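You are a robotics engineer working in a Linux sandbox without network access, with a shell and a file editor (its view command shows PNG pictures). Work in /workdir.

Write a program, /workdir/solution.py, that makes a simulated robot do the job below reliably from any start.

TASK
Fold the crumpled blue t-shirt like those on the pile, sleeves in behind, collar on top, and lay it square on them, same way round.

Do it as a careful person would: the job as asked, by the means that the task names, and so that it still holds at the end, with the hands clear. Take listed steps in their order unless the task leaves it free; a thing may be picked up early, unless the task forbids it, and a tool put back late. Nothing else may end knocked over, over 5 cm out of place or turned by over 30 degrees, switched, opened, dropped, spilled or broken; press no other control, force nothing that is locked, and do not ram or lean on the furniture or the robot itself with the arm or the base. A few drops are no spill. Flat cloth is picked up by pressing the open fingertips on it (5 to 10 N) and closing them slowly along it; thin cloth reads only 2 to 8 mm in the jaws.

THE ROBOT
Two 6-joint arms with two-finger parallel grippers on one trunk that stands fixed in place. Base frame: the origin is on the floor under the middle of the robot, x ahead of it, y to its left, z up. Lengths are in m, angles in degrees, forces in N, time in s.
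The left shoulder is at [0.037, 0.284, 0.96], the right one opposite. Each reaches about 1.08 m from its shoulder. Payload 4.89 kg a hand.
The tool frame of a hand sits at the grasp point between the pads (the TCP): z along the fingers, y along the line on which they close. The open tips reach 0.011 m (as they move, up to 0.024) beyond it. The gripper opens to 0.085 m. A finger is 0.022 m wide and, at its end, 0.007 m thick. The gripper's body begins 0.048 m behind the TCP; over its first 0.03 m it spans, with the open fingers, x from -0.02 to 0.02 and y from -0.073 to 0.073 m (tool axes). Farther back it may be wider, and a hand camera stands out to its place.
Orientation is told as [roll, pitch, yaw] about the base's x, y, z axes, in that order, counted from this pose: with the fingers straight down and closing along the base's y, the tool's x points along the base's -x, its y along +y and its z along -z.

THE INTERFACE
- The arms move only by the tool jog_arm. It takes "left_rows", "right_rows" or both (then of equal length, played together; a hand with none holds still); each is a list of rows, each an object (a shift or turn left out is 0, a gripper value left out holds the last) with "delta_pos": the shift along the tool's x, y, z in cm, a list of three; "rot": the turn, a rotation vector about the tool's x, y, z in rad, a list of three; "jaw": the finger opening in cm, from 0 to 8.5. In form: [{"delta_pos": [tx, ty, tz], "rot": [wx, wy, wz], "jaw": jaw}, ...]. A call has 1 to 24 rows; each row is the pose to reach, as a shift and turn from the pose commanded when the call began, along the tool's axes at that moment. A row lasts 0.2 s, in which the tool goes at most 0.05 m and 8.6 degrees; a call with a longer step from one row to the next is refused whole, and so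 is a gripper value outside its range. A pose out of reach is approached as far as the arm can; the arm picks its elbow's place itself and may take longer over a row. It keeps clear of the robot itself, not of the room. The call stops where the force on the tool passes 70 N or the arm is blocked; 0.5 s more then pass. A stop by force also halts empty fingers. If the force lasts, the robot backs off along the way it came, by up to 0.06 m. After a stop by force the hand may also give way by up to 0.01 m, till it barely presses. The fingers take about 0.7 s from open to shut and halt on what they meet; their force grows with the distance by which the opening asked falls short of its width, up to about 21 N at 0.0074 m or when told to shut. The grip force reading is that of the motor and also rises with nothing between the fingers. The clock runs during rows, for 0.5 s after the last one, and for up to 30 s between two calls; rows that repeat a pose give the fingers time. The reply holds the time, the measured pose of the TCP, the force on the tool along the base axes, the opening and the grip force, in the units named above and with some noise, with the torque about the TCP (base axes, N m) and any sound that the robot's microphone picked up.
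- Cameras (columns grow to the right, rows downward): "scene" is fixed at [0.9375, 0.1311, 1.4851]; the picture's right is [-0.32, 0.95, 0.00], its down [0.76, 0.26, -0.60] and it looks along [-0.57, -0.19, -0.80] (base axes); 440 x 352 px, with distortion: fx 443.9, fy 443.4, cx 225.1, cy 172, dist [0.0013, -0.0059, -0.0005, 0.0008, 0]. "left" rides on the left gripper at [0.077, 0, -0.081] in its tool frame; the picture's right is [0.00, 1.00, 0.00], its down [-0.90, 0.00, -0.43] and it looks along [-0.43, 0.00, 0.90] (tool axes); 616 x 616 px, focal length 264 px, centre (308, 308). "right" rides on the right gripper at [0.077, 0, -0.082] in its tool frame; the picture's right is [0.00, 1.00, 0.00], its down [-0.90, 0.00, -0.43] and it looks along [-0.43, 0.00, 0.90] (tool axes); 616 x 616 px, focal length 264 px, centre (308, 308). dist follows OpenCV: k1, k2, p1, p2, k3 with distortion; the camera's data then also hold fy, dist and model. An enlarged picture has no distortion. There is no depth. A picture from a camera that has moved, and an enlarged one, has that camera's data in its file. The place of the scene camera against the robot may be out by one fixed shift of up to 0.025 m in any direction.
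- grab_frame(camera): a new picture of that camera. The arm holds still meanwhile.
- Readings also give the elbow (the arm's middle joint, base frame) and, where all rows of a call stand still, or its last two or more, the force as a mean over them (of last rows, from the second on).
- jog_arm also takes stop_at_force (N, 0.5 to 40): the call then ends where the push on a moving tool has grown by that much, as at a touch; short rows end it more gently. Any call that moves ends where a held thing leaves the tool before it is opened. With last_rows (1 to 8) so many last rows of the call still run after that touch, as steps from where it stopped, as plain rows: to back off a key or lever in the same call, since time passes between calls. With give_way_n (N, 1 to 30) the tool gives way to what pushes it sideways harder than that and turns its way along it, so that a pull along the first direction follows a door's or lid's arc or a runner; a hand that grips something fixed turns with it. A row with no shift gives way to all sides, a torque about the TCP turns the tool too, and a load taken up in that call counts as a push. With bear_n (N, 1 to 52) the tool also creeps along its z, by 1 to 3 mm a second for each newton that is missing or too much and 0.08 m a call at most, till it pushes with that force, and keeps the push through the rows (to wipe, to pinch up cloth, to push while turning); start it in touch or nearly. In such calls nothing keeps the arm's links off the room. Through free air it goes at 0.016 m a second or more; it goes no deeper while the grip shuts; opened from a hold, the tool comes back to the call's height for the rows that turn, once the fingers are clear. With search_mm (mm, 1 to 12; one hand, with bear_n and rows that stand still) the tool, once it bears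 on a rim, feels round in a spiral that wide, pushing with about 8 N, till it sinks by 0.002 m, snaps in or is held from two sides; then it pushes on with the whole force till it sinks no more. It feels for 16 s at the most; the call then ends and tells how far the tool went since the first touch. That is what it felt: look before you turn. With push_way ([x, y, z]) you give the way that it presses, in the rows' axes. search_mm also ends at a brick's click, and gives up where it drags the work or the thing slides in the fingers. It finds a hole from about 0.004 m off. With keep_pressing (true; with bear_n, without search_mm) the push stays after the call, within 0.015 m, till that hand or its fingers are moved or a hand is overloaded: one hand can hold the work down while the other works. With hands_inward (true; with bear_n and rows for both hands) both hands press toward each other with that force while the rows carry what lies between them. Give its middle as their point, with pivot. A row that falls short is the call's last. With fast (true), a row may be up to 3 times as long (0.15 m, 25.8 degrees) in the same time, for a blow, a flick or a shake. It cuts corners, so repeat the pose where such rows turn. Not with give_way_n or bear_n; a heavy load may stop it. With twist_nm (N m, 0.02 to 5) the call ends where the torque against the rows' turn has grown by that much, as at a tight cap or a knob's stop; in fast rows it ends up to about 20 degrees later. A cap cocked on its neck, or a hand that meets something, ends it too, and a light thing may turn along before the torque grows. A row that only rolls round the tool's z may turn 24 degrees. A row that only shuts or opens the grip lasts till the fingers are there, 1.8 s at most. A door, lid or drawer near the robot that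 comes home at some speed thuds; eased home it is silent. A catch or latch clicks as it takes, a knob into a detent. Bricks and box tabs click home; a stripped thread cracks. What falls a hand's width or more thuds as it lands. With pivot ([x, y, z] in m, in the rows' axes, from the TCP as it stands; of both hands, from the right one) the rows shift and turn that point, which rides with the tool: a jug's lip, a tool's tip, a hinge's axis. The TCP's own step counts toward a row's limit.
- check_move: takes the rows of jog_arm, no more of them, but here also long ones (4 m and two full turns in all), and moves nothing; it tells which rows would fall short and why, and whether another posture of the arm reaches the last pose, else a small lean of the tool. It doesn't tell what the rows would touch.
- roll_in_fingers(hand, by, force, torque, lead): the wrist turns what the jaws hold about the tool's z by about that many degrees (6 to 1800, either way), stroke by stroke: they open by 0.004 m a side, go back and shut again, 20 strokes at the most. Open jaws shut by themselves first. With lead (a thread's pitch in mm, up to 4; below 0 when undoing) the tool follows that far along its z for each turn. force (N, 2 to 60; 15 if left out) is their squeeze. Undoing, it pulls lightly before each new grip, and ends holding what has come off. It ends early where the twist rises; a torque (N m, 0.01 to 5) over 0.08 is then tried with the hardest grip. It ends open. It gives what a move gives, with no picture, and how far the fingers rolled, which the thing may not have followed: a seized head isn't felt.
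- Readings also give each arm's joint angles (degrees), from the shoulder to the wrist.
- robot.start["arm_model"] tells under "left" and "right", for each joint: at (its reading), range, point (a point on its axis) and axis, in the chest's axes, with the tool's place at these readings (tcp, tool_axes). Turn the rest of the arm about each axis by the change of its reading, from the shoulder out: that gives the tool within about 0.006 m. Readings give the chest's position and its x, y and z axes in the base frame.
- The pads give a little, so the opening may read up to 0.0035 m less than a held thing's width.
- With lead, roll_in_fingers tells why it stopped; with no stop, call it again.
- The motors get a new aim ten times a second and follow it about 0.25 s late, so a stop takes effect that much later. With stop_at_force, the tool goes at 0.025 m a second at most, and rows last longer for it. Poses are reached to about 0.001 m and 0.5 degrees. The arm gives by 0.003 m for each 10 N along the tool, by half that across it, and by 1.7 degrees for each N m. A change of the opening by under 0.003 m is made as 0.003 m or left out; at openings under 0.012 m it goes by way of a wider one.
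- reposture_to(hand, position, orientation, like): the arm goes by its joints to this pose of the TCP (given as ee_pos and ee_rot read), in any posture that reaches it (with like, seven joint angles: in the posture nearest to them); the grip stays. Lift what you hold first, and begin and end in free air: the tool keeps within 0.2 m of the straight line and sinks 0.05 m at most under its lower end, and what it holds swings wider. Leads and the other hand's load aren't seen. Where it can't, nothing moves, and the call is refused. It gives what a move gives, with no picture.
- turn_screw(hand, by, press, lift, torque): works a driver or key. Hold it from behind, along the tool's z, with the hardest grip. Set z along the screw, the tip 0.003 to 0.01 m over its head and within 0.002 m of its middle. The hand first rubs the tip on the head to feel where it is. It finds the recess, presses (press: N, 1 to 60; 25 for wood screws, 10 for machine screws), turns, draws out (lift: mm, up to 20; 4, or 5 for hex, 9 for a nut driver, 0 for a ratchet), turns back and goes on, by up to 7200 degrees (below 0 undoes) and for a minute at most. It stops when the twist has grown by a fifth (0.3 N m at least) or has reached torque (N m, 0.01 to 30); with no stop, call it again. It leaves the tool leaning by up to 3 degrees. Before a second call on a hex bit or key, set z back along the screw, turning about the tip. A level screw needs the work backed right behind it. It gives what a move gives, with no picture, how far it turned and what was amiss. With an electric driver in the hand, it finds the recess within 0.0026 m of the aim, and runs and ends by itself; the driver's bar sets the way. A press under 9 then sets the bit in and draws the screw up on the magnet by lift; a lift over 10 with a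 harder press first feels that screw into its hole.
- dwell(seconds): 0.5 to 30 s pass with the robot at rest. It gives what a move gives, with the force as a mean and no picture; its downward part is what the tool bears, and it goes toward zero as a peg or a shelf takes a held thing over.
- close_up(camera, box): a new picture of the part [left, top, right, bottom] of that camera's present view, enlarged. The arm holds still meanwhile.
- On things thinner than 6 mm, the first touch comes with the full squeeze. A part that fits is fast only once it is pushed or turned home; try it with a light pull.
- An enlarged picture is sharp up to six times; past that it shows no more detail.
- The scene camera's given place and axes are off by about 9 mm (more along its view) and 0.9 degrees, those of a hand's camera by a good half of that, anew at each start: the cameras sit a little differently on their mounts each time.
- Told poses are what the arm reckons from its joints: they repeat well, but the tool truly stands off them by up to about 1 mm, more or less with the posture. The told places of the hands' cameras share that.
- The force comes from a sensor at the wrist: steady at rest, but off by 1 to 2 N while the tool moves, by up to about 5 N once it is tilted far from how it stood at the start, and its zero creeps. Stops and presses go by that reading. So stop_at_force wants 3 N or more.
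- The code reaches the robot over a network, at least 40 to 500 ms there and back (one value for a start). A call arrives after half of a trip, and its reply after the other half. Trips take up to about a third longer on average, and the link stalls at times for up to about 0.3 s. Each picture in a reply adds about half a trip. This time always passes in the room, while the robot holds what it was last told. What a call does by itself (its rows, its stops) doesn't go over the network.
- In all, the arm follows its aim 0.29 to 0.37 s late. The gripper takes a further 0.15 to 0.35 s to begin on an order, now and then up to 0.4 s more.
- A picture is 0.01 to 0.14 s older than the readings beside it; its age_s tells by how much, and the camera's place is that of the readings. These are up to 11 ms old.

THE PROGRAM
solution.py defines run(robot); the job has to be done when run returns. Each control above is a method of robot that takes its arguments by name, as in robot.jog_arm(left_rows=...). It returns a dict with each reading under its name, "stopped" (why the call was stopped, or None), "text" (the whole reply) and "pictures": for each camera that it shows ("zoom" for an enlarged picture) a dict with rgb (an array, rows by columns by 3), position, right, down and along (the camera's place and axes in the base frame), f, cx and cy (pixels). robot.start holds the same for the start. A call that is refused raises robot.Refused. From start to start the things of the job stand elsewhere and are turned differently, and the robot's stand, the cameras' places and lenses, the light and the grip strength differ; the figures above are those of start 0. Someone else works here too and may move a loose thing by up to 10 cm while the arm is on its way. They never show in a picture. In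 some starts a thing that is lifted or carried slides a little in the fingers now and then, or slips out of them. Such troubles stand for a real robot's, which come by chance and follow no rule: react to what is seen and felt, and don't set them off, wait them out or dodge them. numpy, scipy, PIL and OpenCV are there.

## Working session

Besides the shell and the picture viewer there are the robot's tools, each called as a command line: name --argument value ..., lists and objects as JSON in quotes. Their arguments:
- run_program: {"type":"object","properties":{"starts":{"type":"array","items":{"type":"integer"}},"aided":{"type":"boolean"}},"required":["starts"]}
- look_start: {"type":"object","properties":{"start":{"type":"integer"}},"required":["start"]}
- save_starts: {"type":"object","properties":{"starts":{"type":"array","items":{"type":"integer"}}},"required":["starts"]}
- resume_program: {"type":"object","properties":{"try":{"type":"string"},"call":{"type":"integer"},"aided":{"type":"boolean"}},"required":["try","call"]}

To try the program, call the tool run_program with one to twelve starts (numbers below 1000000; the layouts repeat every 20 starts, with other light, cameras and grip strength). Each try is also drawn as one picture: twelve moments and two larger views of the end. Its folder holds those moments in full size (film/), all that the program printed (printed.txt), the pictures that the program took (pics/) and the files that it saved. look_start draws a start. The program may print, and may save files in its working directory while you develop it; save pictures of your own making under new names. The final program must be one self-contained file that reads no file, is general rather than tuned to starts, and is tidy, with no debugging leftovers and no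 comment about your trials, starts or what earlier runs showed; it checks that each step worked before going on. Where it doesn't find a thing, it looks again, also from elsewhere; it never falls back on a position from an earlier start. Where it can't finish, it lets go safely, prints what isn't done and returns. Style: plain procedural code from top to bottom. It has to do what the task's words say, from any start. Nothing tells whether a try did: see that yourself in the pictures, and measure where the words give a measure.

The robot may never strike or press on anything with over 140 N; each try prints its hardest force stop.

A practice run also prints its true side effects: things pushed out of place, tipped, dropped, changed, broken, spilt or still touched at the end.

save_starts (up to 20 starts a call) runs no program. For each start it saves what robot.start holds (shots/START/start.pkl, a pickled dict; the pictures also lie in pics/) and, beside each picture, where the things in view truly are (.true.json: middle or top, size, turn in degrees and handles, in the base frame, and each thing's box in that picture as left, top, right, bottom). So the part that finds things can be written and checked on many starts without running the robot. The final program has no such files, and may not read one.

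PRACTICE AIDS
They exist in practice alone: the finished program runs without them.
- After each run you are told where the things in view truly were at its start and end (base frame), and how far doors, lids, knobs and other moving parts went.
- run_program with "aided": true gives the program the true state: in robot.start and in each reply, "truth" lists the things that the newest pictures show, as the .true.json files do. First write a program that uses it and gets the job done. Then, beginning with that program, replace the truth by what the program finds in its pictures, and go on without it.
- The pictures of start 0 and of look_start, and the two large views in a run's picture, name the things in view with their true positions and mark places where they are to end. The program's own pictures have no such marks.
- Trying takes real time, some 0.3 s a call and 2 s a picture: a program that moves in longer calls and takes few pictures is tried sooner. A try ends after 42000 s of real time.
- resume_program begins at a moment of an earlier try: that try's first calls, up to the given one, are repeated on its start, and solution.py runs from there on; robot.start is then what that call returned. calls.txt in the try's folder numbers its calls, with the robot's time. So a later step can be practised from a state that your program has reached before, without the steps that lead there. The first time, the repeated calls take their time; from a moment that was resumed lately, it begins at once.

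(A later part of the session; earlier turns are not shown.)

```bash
    for over, height, lean in (((0.68, 0.24), 1.28, 11), ((0.72, 0.4), 1.45, 0), ((0.72, 0.75), 1.45, 0)):
        cloth, white = survey(view_from(over, height, lean), TOP + 0.006, without_pile=True)
        if pieces(cloth):
            return pieces(cloth)[0], white & pieces(cloth)[0]
    raise Failed('the shirt is not to be found')


def find_front(level):
    """A picture of the shirt on the pile and the frame of its print, which has to lie flat and in line with the pile."""
    for height in (0.48, 0.6):
        picture = view_from(spot(state['pile'], -0.02, -0.02), PILE_TOP + height)
        labels = [label for label in prints(survey(picture, level)[1]) if label['width'] > 0.08]
        if labels:
            break
    else:
        raise Failed('the front of the shirt does not show')
    frame = labels[0]['frame']
    mark('front', np.round(local(state['pile'], frame[0]), 3), round(frame[1] - state['pile'][1], 1), round(labels[0]['width'], 3), round(labels[0]['height'], 3))
    mark('shape', shape())
    if labels[0]['width'] < 0.15 or labels[0]['height'] < 0.1 or abs(wrap(frame[1] - state['pile'][1])) > 15:
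        raise Failed('the front of the shirt lies rumpled or askew')
    return picture, frame


# ---------------------------------------------------------------- handling cloth

TIP = 0.0235                                                    # how far the shut fingertips reach beyond the TCP


def ground(xy, margin=0.0):
    """The height of the table or the pile at xy."""
    return PILE_TOP if (np.abs(local(state['pile'], xy)) < PILE_HALF + margin).all() else TOP


def gather(hands, opening, press):
    """Press the open fingertips on the cloth, close them slowly along it, and see to a firm grip."""
    jaws = [*np.linspace(opening, 0.6, 5).tolist(), 0.6]
    jog({hand: [{'delta_pos': (-100 * press * axes(hand)[2]).tolist(), 'jaw': jaw} for jaw in jaws] for hand in hands})
    grip(hands, 0)
    for _ in range(3):
        mark('grip', *[(hand, width(hand), state['reading'][hand + '_gripper_force'], state['reading'][hand + '_force'][2]) for hand in hands])
        weak = [hand for hand in hands if state['reading'][hand + '_gripper_force'] < 17]
        if not weak:
            break
        jog({hand: [{'jaw': min(8.5, 100 * width(hand) + 0.42)}] for hand in weak})
        grip(weak, 0)


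def pinch(spots, opening=3.5, press=0.002, depth=0.0, enough=None):
    """Pinch up the cloth at the spots (hand -> xy, heading that the jaws close across, yaw wished).

    A hand that catches nothing, or less than enough (hand -> thickness), tries again wider and harder.
    """
    aims = working_aims({hand: (at(xy, ground(xy) + 0.025), along, yaw) for hand, (xy, along, yaw) in spots.items()})
    frames = {hand: aimed(*aim) for hand, aim in aims.items()}
    touch = {hand: at(spots[hand][0], TOP) - TIP * f[:, 2] + 0.011 * abs(f[2, 0]) * UP for hand, f in frames.items()}
    above = {hand: ground(xy, 0.08) - TOP + depth + 0.012 for hand, (xy, _, _) in spots.items()}
    paths = {hand: [p + (above[hand] + 0.06) * UP, p + above[hand] * UP] for hand, p in touch.items()}
    if 'right' in spots and place('right')[0] < 0.35:
        for hand, p in touch.items():
            paths[hand].insert(0, (0.42, max(p[1], 0.1), 0.98) if hand == 'right' else (place(hand) + p) / 2 + 0.05 * UP)
    move(paths, speed=0.4, ends=aims, like=aims, jaw=opening)
    hands = list(spots)
    for again in (True, True, False):
        for hand in hands:
            heights = np.arange(place(hand)[2] - touch[hand][2] - 0.004, -0.0101, -0.004)
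            play({hand: [(touch[hand] + height * UP, frames[hand]) for height in heights]}, stop_at_force=4)
            mark('pinch', hand, np.round(spots[hand][0], 3), aims[hand], 'z %.4f' % (place(hand)[2] - touch[hand][2]))
        gather(hands, opening, press)
        shift({hand: 0.014 * UP for hand in hands}, speed=0.07)
        mark('held', *[(hand, width(hand), state['reading'][hand + '_gripper_force']) for hand in hands])
        least = {hand: (enough or {}).get(hand, 0.0016) if again else 0.0005 for hand in hands}
        state['holding'] |= {hand for hand in hands if least[hand] < width(hand) < 0.025}
        hands = [hand for hand in hands if hand not in state['holding']]
        if not hands:
            return
        opening, press = opening + 0.7, press + 0.001
        grip(hands, opening)
    raise Failed('the fingers caught no cloth')


def release(*hands):
    state['holding'] -= set(hands)
    grip(hands, 2.5)
    shift({hand: 0.06 * UP - 0.015 * axes(hand)[:, 2] for hand in hands}, speed=0.24)


def span_now():
    return np.linalg.norm(place('left') - place('right'))


def stretch(limit):
    """Draw the right hand away from the left until the cloth is taut; the distance between the hands then."""
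    move({'right': [place('left') + (place('right') - place('left')) * limit / span_now()]}, speed=0.1, stop_at_force=3)
    mark('span', round(span_now(), 3), kind('left'), kind('right'))
    return span_now()


def set_down(tips, aims):
    """Places of the hands with these aims that bring the shut fingertips to tips."""
    return {hand: tips[hand] - TIP * aimed(*aims[hand])[:, 2] for hand in tips}


# ---------------------------------------------------------------- sliding the pile

WORKPLACE = np.array([0.612, 0.33]), 2.0                        # where both hands reach all of the pile


def push_pile(axis, distance, turn, stoop):
    """Push the pile at its foot with the open left fingers, along its length (axis 0) or width (1), turning it on the way."""
    origin, angle = state['pile']
    course = angle + 90 * axis + 180 * (distance < 0)
    aside = np.clip(-0.029 * np.radians(turn) / abs(distance), -0.07, 0.07)
    shares = np.linspace(0, 1, 1 + int(np.ceil(max(abs(distance) / 0.015, abs(turn) / 3))))
    frames = [(origin + share * abs(distance) * way(course + turn / 2), course + share * turn) for share in shares]
    path = np.array([at(spot(frame, -PILE_HALF[axis] - 0.017, aside), TOP + 0.019) for frame in frames])
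    back = at(-0.03 * way(course), 0)
    flips, stoops = (g.ravel() for g in np.meshgrid([0, 180], np.arange(-30, 31, 10)))
    leans = np.where(flips, -stoops, stoops)
    rooms = np.min([room('left', p, aimed(frame[1] + flips, leans), body('right')) for p, frame in
                    ((path[0] + back, frames[0]), (path[0] + 0.06 * UP, frames[0]), (path[-1], frames[-1]))], 0)
    best = np.argmax(1000 * np.minimum(rooms, 0.012) - (stoops - stoop) ** 2 / 400 - abs(wrap(course + flips + 60)) / 200)
    aim = course + flips[best], leans[best]
    mark('push', axis, round(distance, 3), round(turn, 1), np.round(aim), round(rooms[best], 3))
    if rooms[best] < 0:
        raise Failed('the pile lies out of reach')
    move({'left': [path[0] + back + z * UP for z in (0.14, 0.07)]}, speed=0.45, ends={'left': aim}, like={'left': aim}, jaw=8.5)
    poses = [(path[0] + share * back + z * UP, aimed(*aim)) for share, z in ((1, 0.035), (1, 0.012), (1, 0), (0.5, 0))]
    poses += [(p, aimed(frame[1] + flips[best], leans[best])) for p, frame in zip(path, frames)]
    poses += [(path[-1] + share * back + z * UP, poses[-1][1]) for share, z in ((0, 0), (0.5, 0), (1, 0), (1, 0.03), (1, 0.07))]
    note_pile((frames[-1][0], angle + turn))
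    play({'left': poses})


def slide_pile(goal, find, order, stoop, near_enough):
    """Push the pile to the goal frame, along its axes in that order, looking after each push."""
    for _ in range(7):
        error, turn = local(state['pile'], goal[0]), wrap(goal[1] - state['pile'][1])
        off = [axis for axis in order if abs(error[axis]) > near_enough]
        if not off:
            return
        distance = error[off[0]]
        turn = np.clip(turn * abs(distance) / np.abs(error).sum(), -120 * abs(distance), 120 * abs(distance))
        holding = set(state['holding'])
        try:
            push_pile(off[0], distance, turn, stoop)
        except Failed:
            if state['holding'] != holding:
                raise
        find()
    raise Failed('the pile does not slide to its place')


def return_pile(find):
    """Slide the pile back to where it stood."""
    if 'home' in state:
        find()
        slide_pile(state['home'], find, (0, 1), 20, 0.022)
        del state['home']


# ---------------------------------------------------------------- shaking the shirt out

def carry(lefts, rights, span, **options):
    """Move the left hand through its points and the right through its (y, z), span away and nearer to the robot."""
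    lefts, rights = np.array(lefts, float), np.array(rights, float)
    x = lefts[:, 0] - np.sqrt(np.maximum(span ** 2 - ((lefts[:, 1:] - rights) ** 2).sum(1), 0.01))
    move({'left': lefts, 'right': np.c_[x, rights]}, like={'left': (-25, 35), 'right': (55, 45)}, **options)


def take_diagonal(xy, along):
    """Hang the shirt from the left hand's pinch at xy, and take the point that hangs lowest with the right."""
    pinch({'left': (xy, along, -30)}, opening=3, press=0.0015)
    move({'left': [(0.6, 0.16, 1.2), (0.52, 0.18, 1.56)], 'right': [place('right'), (0.3, -0.22, 1.12)]}, speed=0.32)
    move({'left': [(0.64, 0.2, 1.41), (0.97, 0.27, 1.02)], 'right': [place('right'), (0.42, 0.1, 1.1)]}, ends={'right': (30, 15)})
    tail = pieces(survey(look('right'), TOP + 0.006, without_pile=True)[0])
    if not tail:
        move({'right': [(0.5, 0.1, 1.12)]}, ends={'right': (30, 40)})
        tail = pieces(survey(look('right'), TOP + 0.006, without_pile=True)[0])
    if not tail:
        raise Failed('the end of the hanging shirt is not to be seen')
    pinch({'right': (*tip_toward(GRID[tail[0]], way(205)), 40)}, press=0.0015)


def lay_diagonal():
    """Stretch the shirt between the hands and draw it onto the table, so that its shoulders lie free."""
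    carry([(0.96, 0.3, 1.08), (0.94, 0.38, 1.2)], [(0.13, 0.95), (0.14, 1.18)], min(0.6, span_now() + 0.04), speed=0.32)
    span = stretch(0.78) - 0.02
    far = 0.975 - 0.7 * max(0, 0.73 - span)
    carry([(0.92, 0.58, 1.3)], [(0.26, 1.28)], span)
    carry([(far - 0.015, 0.29, 1.1), (far, -0.07, 0.795)], [(0.08, 1.08), (-0.11, 0.88)], span, speed=0.3)
    release(*HANDS)


def spread():
    """Shake the shirt out until it lies face down with its shoulders free: its heading, and the near and the far shoulder."""
    cloth, direction = find_cloth()[0], 100
    for _ in range(5):
        points = GRID[cloth & (np.linalg.norm(GRID - BASES['left'][:2], axis=-1) < 1.04) & (GRID[..., 1] > -0.14)]
        if not len(points) or state['reading']['time_s'] > LAST_CALL:
            break
        take_diagonal(*tip_toward(points, way(direction)))
        lay_diagonal()
        cloth, white = find_cloth()
        frame = fit_outline(cloth, YOKE, (np.array([0.675, -0.02]), 48.0), 0.08, 10)[0]
        frame, miss = fit_outline(cloth, SHOULDER, frame, 0.01, 3)
        mark('shoulder', np.round(frame[0], 3), round(frame[1], 1), round(miss, 4), white.sum())
        face_down, ahead = white.sum() < 100, way(frame[1])
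        inner = spot(frame, 0.14, np.array([0.19, -0.18]))
        if face_down and miss < 0.0075 and covered(cloth, inner).all() and inner[1][0] < 0.96:
            return frame[1], *[p + (edge_along(cloth, p, ahead, 0.095) - 0.018) * ahead for p in inner]
        direction = -20 if face_down and miss < 0.009 else 100
    raise Failed('the shirt does not come to lie open')


# ---------------------------------------------------------------- folding

CROSS = -0.08                                                   # the cross fold, in the frame of the print
NEAR = -0.166                                                   # where it is laid, in the frame of the pile

# For each side: how far its fold lies from the middle of the print, and in the frame of the
# pile, how far ahead the left hand takes it and how far out it is laid.
SIDE_FOLDS = {'left': (0.125, 0.105, 0.133), 'right': (0.152, 0.08, 0.128)}
CROSS_PINCH, TUCK_PINCH = (4.5, 0.003), (5.5, 0.005)


def take_shoulders(angle, near, far):
    """Take the near shoulder aside with the right hand, bring the pile up, and take the far shoulder with the left."""
    aside = at(far + 0.335 * way(179), 0.895)
    aims = working_aims({'left': (at(far, TOP + 0.025), angle + 105, -40), 'right': (aside, None, 0)})
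    pinch({'right': (near, angle + 75, -40)})
    move({'right': [place('right') + 0.05 * UP, aside]}, ends={'right': aims['right']})
    find_pile()
    state.setdefault('home', state['pile'])
    slide_pile(WORKPLACE, find_pile, (1, 0), 0, 0.022)
    pinch({'left': (far, angle + 105, -40)})


def abreast(x, z, span):
    """Places of the hands side by side, in line with the pile."""
    return {hand: np.array([x, state['pile'][0][1] + SIDE[hand] * span / 2, z]) for hand in HANDS}


def lay_front():
    """Hang the shirt by its shoulders before the table and draw it over the pile, face up."""
    like = {'left': (100, 0), 'right': (60, 30)}
    turn = [{'left': (0.88, 0.06, 1.12), 'right': (0.57, 0.08, 1.12)}, {'left': (0.79, 0.34, 1.42), 'right': (0.54, 0.14, 1.42)}]
    follow(turn + [abreast(0.48, 1.42, 0.33), abreast(0.34, 1.34, 0.33)], speed=0.3, like=like)
    span = stretch(0.45) - 0.01
    sweep = [abreast(x, z, span - 0.02) for x, z in ((0.345, 1.12), (0.55, 0.925), (0.72, 0.845))]
    follow(sweep + [abreast(0.762, 0.815, span)], like=like)
    release(*HANDS)
    rest_right()


def take_cross():
    """Take both ends of the cross fold, where they lie on the table beside the pile."""
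    picture, frame = find_front(PILE_TOP + 0.004)
    ahead, across = local(state['pile'], spot(frame, CROSS, 0))
    if not -0.16 < ahead < -0.04 or abs(across) > 0.06:
        raise Failed('the shirt does not lie over the middle of the pile')
    cloth, spots = survey(picture, TOP + 0.006)[0], {}
    for hand, side in SIDE.items():
        edge = 0.08 + edge_along(cloth, spot(frame, CROSS + 0.015, side * 0.08), way(frame[1] + 90 * side), 0.145)
        clear = PILE_HALF[1] + 0.032 - side * across
        mark('side', round(edge, 3), round(clear, 3))
        spots[hand] = spot(frame, CROSS, side * max(edge - 0.02, clear)), frame[1] + 90, -90 if hand == 'left' else 70
    pinch(spots, *CROSS_PINCH, enough={'left': 0.0026, 'right': 0.002})


def lay_cross():
    """Hang the shirt by its cross fold and lay it on the pile, over its own lower part."""
    taken = {hand: aim_of(hand) for hand in HANDS}

    def places(u, z, span):
        return {hand: at(spot(state['pile'], NEAR + u, SIDE[hand] * span / 2 - 0.035), PILE_TOP + z) for hand in HANDS}

    lifts = [{hand: place(hand) + offset for hand in HANDS} for offset in ((0.01, 0, 0.06), (0.1, 0, 0.24))]
    follow(lifts + [places(0.2, 0.41, span_now())], like=taken)
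    span = stretch(span_now() + 0.08) - 0.01
    aims = working_aims({hand: (p, taken[hand][0], taken[hand][0]) for hand, p in places(0, 0.04, span).items()})
    sweep = [places(u, z, span) for u, z in ((0.365, 0.39), (0.365, 0.345), (0.06, 0.055))]
    follow(sweep + [set_down(places(0, 0.008, span), aims)], speed=0.18, ends=aims, like=taken)
    release(*HANDS)
    rest_right()


def tuck(name, frame):
    """Lift the shirt along the fold line of that side and lay it down again, so that the side comes to lie behind."""
    pile, side, (fold, far, edge) = state['pile'], SIDE[name], SIDE_FOLDS[name]
    stations = {'left': far, 'right': NEAR + 0.014}
    frame = frame[0], (frame[1] + pile[1]) / 2
    lines = np.clip(local(pile, spot(frame, np.array(list(stations.values())) + MIDDLE, side * fold))[:, 1], -0.122, 0.122)
    pinch({hand: (spot(pile, stations[hand], line), pile[1], 0) for hand, line in zip(HANDS, lines)},
          *TUCK_PINCH, depth=0.012, enough={'left': 0.004})
    taken = {hand: aim_of(hand) for hand in HANDS}

    def tips(inward, z):
        return {hand: at(spot(pile, u + 0.006, side * (edge - inward)), PILE_TOP + z) for hand, u in stations.items()}

    def aims_at(points):
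        return working_aims({hand: (p + TIP * UP, pile[1], taken[hand][0]) for hand, p in points.items()})

    lifted, laid = tips(0.22 + 0.02 * side, 0.18), tips(0, 0.011)
    high, low = aims_at(lifted), aims_at(laid)
    follow([set_down(lifted, high)], speed=0.2, ends=high, like=taken)
    follow([set_down(tips(0.03, 0.025), low), set_down(laid, low)], speed=0.14, ends=low, like=taken)
    release(*HANDS)
    rest_right()


def check_packet():
    """What is amiss with the folded shirt on the pile, or None."""
    picture, frame = find_front(PILE_TOP + 0.012)
    points = local(state['pile'], GRID[pieces(survey(picture, PILE_TOP + 0.005)[0])[0]])
    ahead, across = local(state['pile'], frame[0])
    if abs(ahead + MIDDLE) > 0.03 or abs(across) > 0.03:
        return 'the shirt is not folded about its middle'
    if (np.abs(points).max(0) > PILE_HALF + 0.032).any():
        return 'the shirt juts over the pile'
    for side in SIDE.values():
        edge = [(side * points[np.abs(points[:, 0] - u) < 0.003, 1]).max(initial=0) for u in np.arange(-0.13, 0.13, 0.004)]
        mark('edge', side, round(np.median(edge), 3), round(max(edge), 3))
        if max(edge) - np.median(edge) > 0.012:
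            return 'a corner sticks out of the folded shirt'
    return None


def fold_shirt():
    """Do the job up to the folded shirt on the pile; what is then amiss, or None."""
    take_shoulders(*spread())
    lay_front()
    take_cross()
    lay_cross()
    for name in HANDS:
        tuck(name, find_front(PILE_TOP + 0.008)[1])
    return check_packet()


# ---------------------------------------------------------------- starting over

LAST_START, LAST_CALL = 900, 1200                               # times (s) after which no new attempt or shake begins


def clear_hands():
    """Lift the hands, and bring those that hold nothing out of the way."""
    free = [hand for hand in HANDS if hand != min(state['holding'], default=None)]
    state['holding'] -= set(free)
    grip(free, 4)
    move({hand: [place(hand) + np.clip(1.0 - place(hand)[2], 0.01, 0.1) * UP] for hand in HANDS})
    if 'right' in free:
        rest_right()
    if 'left' in free:
        move({'left': [(0.6, 0.5, 1.25)]}, speed=0.45)


def put_aside():
    """Lay the shirt in the free corner of the table, from the hand that holds it or else from the pile."""
    clear_hands()
    if 'home' in state and not state['holding']:
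        pinch({'left': (spot(state['pile'], 0.12, -0.05), state['pile'][1], 0)}, depth=0.03)
    if 'left' in state['holding']:
        move({'left': [(0.52, 0.18, 1.55), (0.68, 0.02, 1.36), (0.92, -0.05, 0.84)]}, speed=0.3)
        release('left')
    if 'right' in state['holding']:
        move({'right': [(0.45, 0.08, 1.45), (0.58, 0.02, 1.4), (0.64, 0.02, 0.87)]}, speed=0.3)
        release('right')
        rest_right()


def start_over():
    """Get the shirt off the pile and out of the hands, and the pile back to its place."""
    try:
        put_aside()
    except Failed:
        clear_hands()
        if state['holding']:
            raise
    return_pile(find_pile)


def run(robot):
    state.clear()
    state.update(robot=robot, reading=robot.start, holding=set())
    for attempt in range(6):
        folded = False
        try:
            if 'pile' in state:
                start_over()
            else:
                park_right()
                find_pile()
            amiss = fold_shirt()
            folded = True
        except Failed as failure:
            amiss = str(failure)
        if not amiss or state['reading']['time_s'] > LAST_START:
            break
        print(f'Attempt {attempt + 1} fell short: {amiss}.')
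    try:
        if folded:
            return_pile(find_stack)
        elif 'pile' in state:
            start_over()
    except Failed as failure:
        print(f'The pile may not be back in its place: {failure}.')
        state['holding'].clear()
        grip(HANDS, 8.5)
    print(f'The shirt is not neatly folded: {amiss}.' if amiss else 'The shirt lies folded on the pile.')
EOF
cat > src/debug.py <<'EOF'


import time
T0 = time.time()


def log(*a):
    with open('log.txt', 'a') as f:
        print(*a, file=f)


def truth():
    for t in state['reading'].get('truth', []) or []:
        if 'own_corners' in t:
            return t


def shape():
    t = truth()
    if t:
        return np.round(1000 * local(state['pile'], np.array(t['corners'])[:, :2])).astype(int).tolist(), t.get('top_z')


class Cut(BaseException):
    pass


def trace(name, r):
    state['n'] = state.get('n', 0) + 1
    t = truth()
    log(f"#{state['n']} t={r['time_s']} w={time.time()-T0:.0f}", *[f"{h[0]}:{r[h+'_ee_pos']} a({aim_of(h)[0]:.0f},{aim_of(h)[1]:.0f}) F{r[h+'_force']} w{1000*r[h+'_gripper_width']:.1f} g{r[h+'_gripper_force']}" for h in HANDS],
        '\n     T %s n%s open %s' % (t['own_corners'], t['neck'], t['lies_open']) if t else '')
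    for k in r:
        if not k.startswith(('stopped', 'stops')) and k not in ('text', 'time_s', 'truth', 'pictures', 'arm_model') and not k.startswith(('left_', 'right_', 'chest', 'left joints', 'right joints')):
            log('  !!', k, r[k])
    if r['stopped'] and 'as much as was asked' not in r['stopped']:
        log('  !! stopped:', r['stopped'])
    if r['time_s'] > CUT:
        raise Cut()


def mark(*a):
    log('==', ' '.join(map(str, a)).replace('np.float64', '').replace('array', ''))


def kind(hand):
    t = truth()
    if t:
        d = np.linalg.norm(np.array(t['own_corners']) - place(hand), axis=1)
        return f'{hand[0]}{d.argmin()}:{d.min():.3f}'


def _init(self, *a):
    Exception.__init__(self, *a)
    mark('FAILED', *a)


Failed.__init__ = _init
_run, CUT = run, 9999


def run(robot):
    try:
        vary(robot)
        _run(robot)
    except Cut:
        print('cut')
    except Exception as e:
        import traceback
        log(traceback.format_exc())
        print('ERR', repr(e)[:100])
EOF
python3 - <<'EOF'
import pickle
for i in range(20): s=pickle.load(open(f'/workdir/shots/{i}/start.pkl','rb')); print(i,s['left_ee_pos'],s['right_ee_pos'],end=' | ')
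EOF
grep -h "^== pile" runs/015_start*/log.txt | cut -c1-60 | awk 'NR%2==1' | tr '\n' ' '; ls shots
```

```text
0 [0.5912, 0.1929, 1.034] [0.4132, -0.2331, 1.0573] | 1 [0.5376, 0.1594, 1.033] [0.6964, -0.3328, 1.0585] | 2 [0.5919, 0.1952, 1.0297] [0.5095, -0.3167, 1.1036] | 3 [0.6207, 0.1903, 1.0675] [0.3569, -0.1526, 1.084] | 4 [0.5693, 0.2292, 1.0314] [0.3492, -0.1686, 1.1022] | 5 [0.5316, 0.1787, 1.0797] [0.6836, -0.4192, 1.0339] | 6 [0.6429, 0.1946, 1.0382] [0.5187, -0.3199, 1.0723] | 7 [0.533, 0.1737, 1.01] [0.5353, -0.3255, 1.0421] | 8 [0.5365, 0.1634, 1.103] [0.6701, -0.2954, 1.1062] | 9 [0.5884, 0.1566, 1.0523] [0.6518, -0.3551, 1.1128] | 10 [0.5279, 0.1876, 1.0937] [0.4176, -0.2242, 1.0484] | 11 [0.5452, 0.1305, 1.0946] [0.6362, -0.3278, 1.0683] | 12 [0.6122, 0.2605, 1.0493] [0.3516, -0.1641, 1.0343] | 13 [0.5398, 0.1533, 1.0179] [0.5167, -0.3407, 1.0175] | 14 [0.6724, 0.2492, 1.0257] [0.5458, -0.3651, 1.0229] | 15 [0.5773, 0.2168, 1.066] [0.6671, -0.3172, 1.023] | 16 [0.5153, 0.2209, 1.0545] [0.5479, -0.3557, 1.0347] | 17 [0.6408, 0.1957, 1.0899] [0.6497, -0.3119, 1.0382] | 18 [0.5466, 0.1241, 1.0522] [0.5975, -0.3427, 1.0157] | 19 [0.6815, 0.2645, 1.0253] [0.645, -0.4028, 1.1175] | == pile [(([0.684, 0.556]), (0.9), (0.0039))] == pile [(([0.697, 0.589]), (10.2), (0.0038))] == pile [(([0.692, 0.532]), (-0.9), (0.0034))] == pile [(([0.697, 0.569]), (4.2), (0.004))] == pile [(([0.698, 0.59 ]), (-1.8), (0.0034))] == pile [(([0.69, 0.57]), (2.2), (0.0033))] == pile [(([0.696, 0.546]), (-2.7), (0.0034))] == pile [(([0.691, 0.603]), (15.2), (0.0033))] == pile [(([0.597, 0.338]), (2.8), (0.0031))] == pile [(([0.601, 0.347]), (3.0), (0.0032))] == pile [(([0.595, 0.34 ]), (2.3), (0.0069))] == pile [(([0.603, 0.343]), (2.5), (0.0046))] == pile [(([0.6  , 0.352]), (2.1),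 (0.0037))] 0
1
10
11
12
13
14
15
16
17
18
19
2
3
4
5
6
7
8
9
```

```bash
cd /workdir && ls && ls src && wc -l src/*.py && cat build.sh
```

```text
base.py
build.sh
exp.py
fling2d.py
hem.py
kin.py
marks.sh
meas.py
mock.py
mont.py
pair.py
pics
pk.py
plan.py
pv.py
pv2.py
runs
shots
sm.sh
solution.py
src
start0
t1.py
t10.py
t11.py
t12.py
t13.py
t14.py
t15.py
t16.py
t17.py
t18.py
t19.py
t2.py
t3.py
t4.out
t4.py
t5.py
t6.py
t7.py
t8.py
t9.py
tl.py
util.py
v
a_motion.py
b_vision.py
c_exp.py
c_steps.py
c_steps_008.py
c_steps_010.py
c_steps_011.py
c_steps_012.py
c_steps_013.py
c_steps_014.py
c_steps_015.py
d_exp.py
debug.py
e_push.py
main.py
solution_015.py
z_debug.py
   249 src/a_motion.py
   140 src/b_vision.py
   110 src/c_exp.py
   353 src/c_steps.py
   298 src/c_steps_008.py
   296 src/c_steps_010.py
   320 src/c_steps_011.py
   334 src/c_steps_012.py
   352 src/c_steps_013.py
   362 src/c_steps_014.py
   353 src/c_steps_015.py
    18 src/d_exp.py
    71 src/debug.py
    47 src/e_push.py
   898 src/main.py
   811 src/solution_015.py
    51 src/z_debug.py
  5063 total
cd /workdir; cat src/a_motion.py src/b_vision.py src/c_steps.py ${1:-src/d_exp.py} src/z_debug.py > solution.py
```

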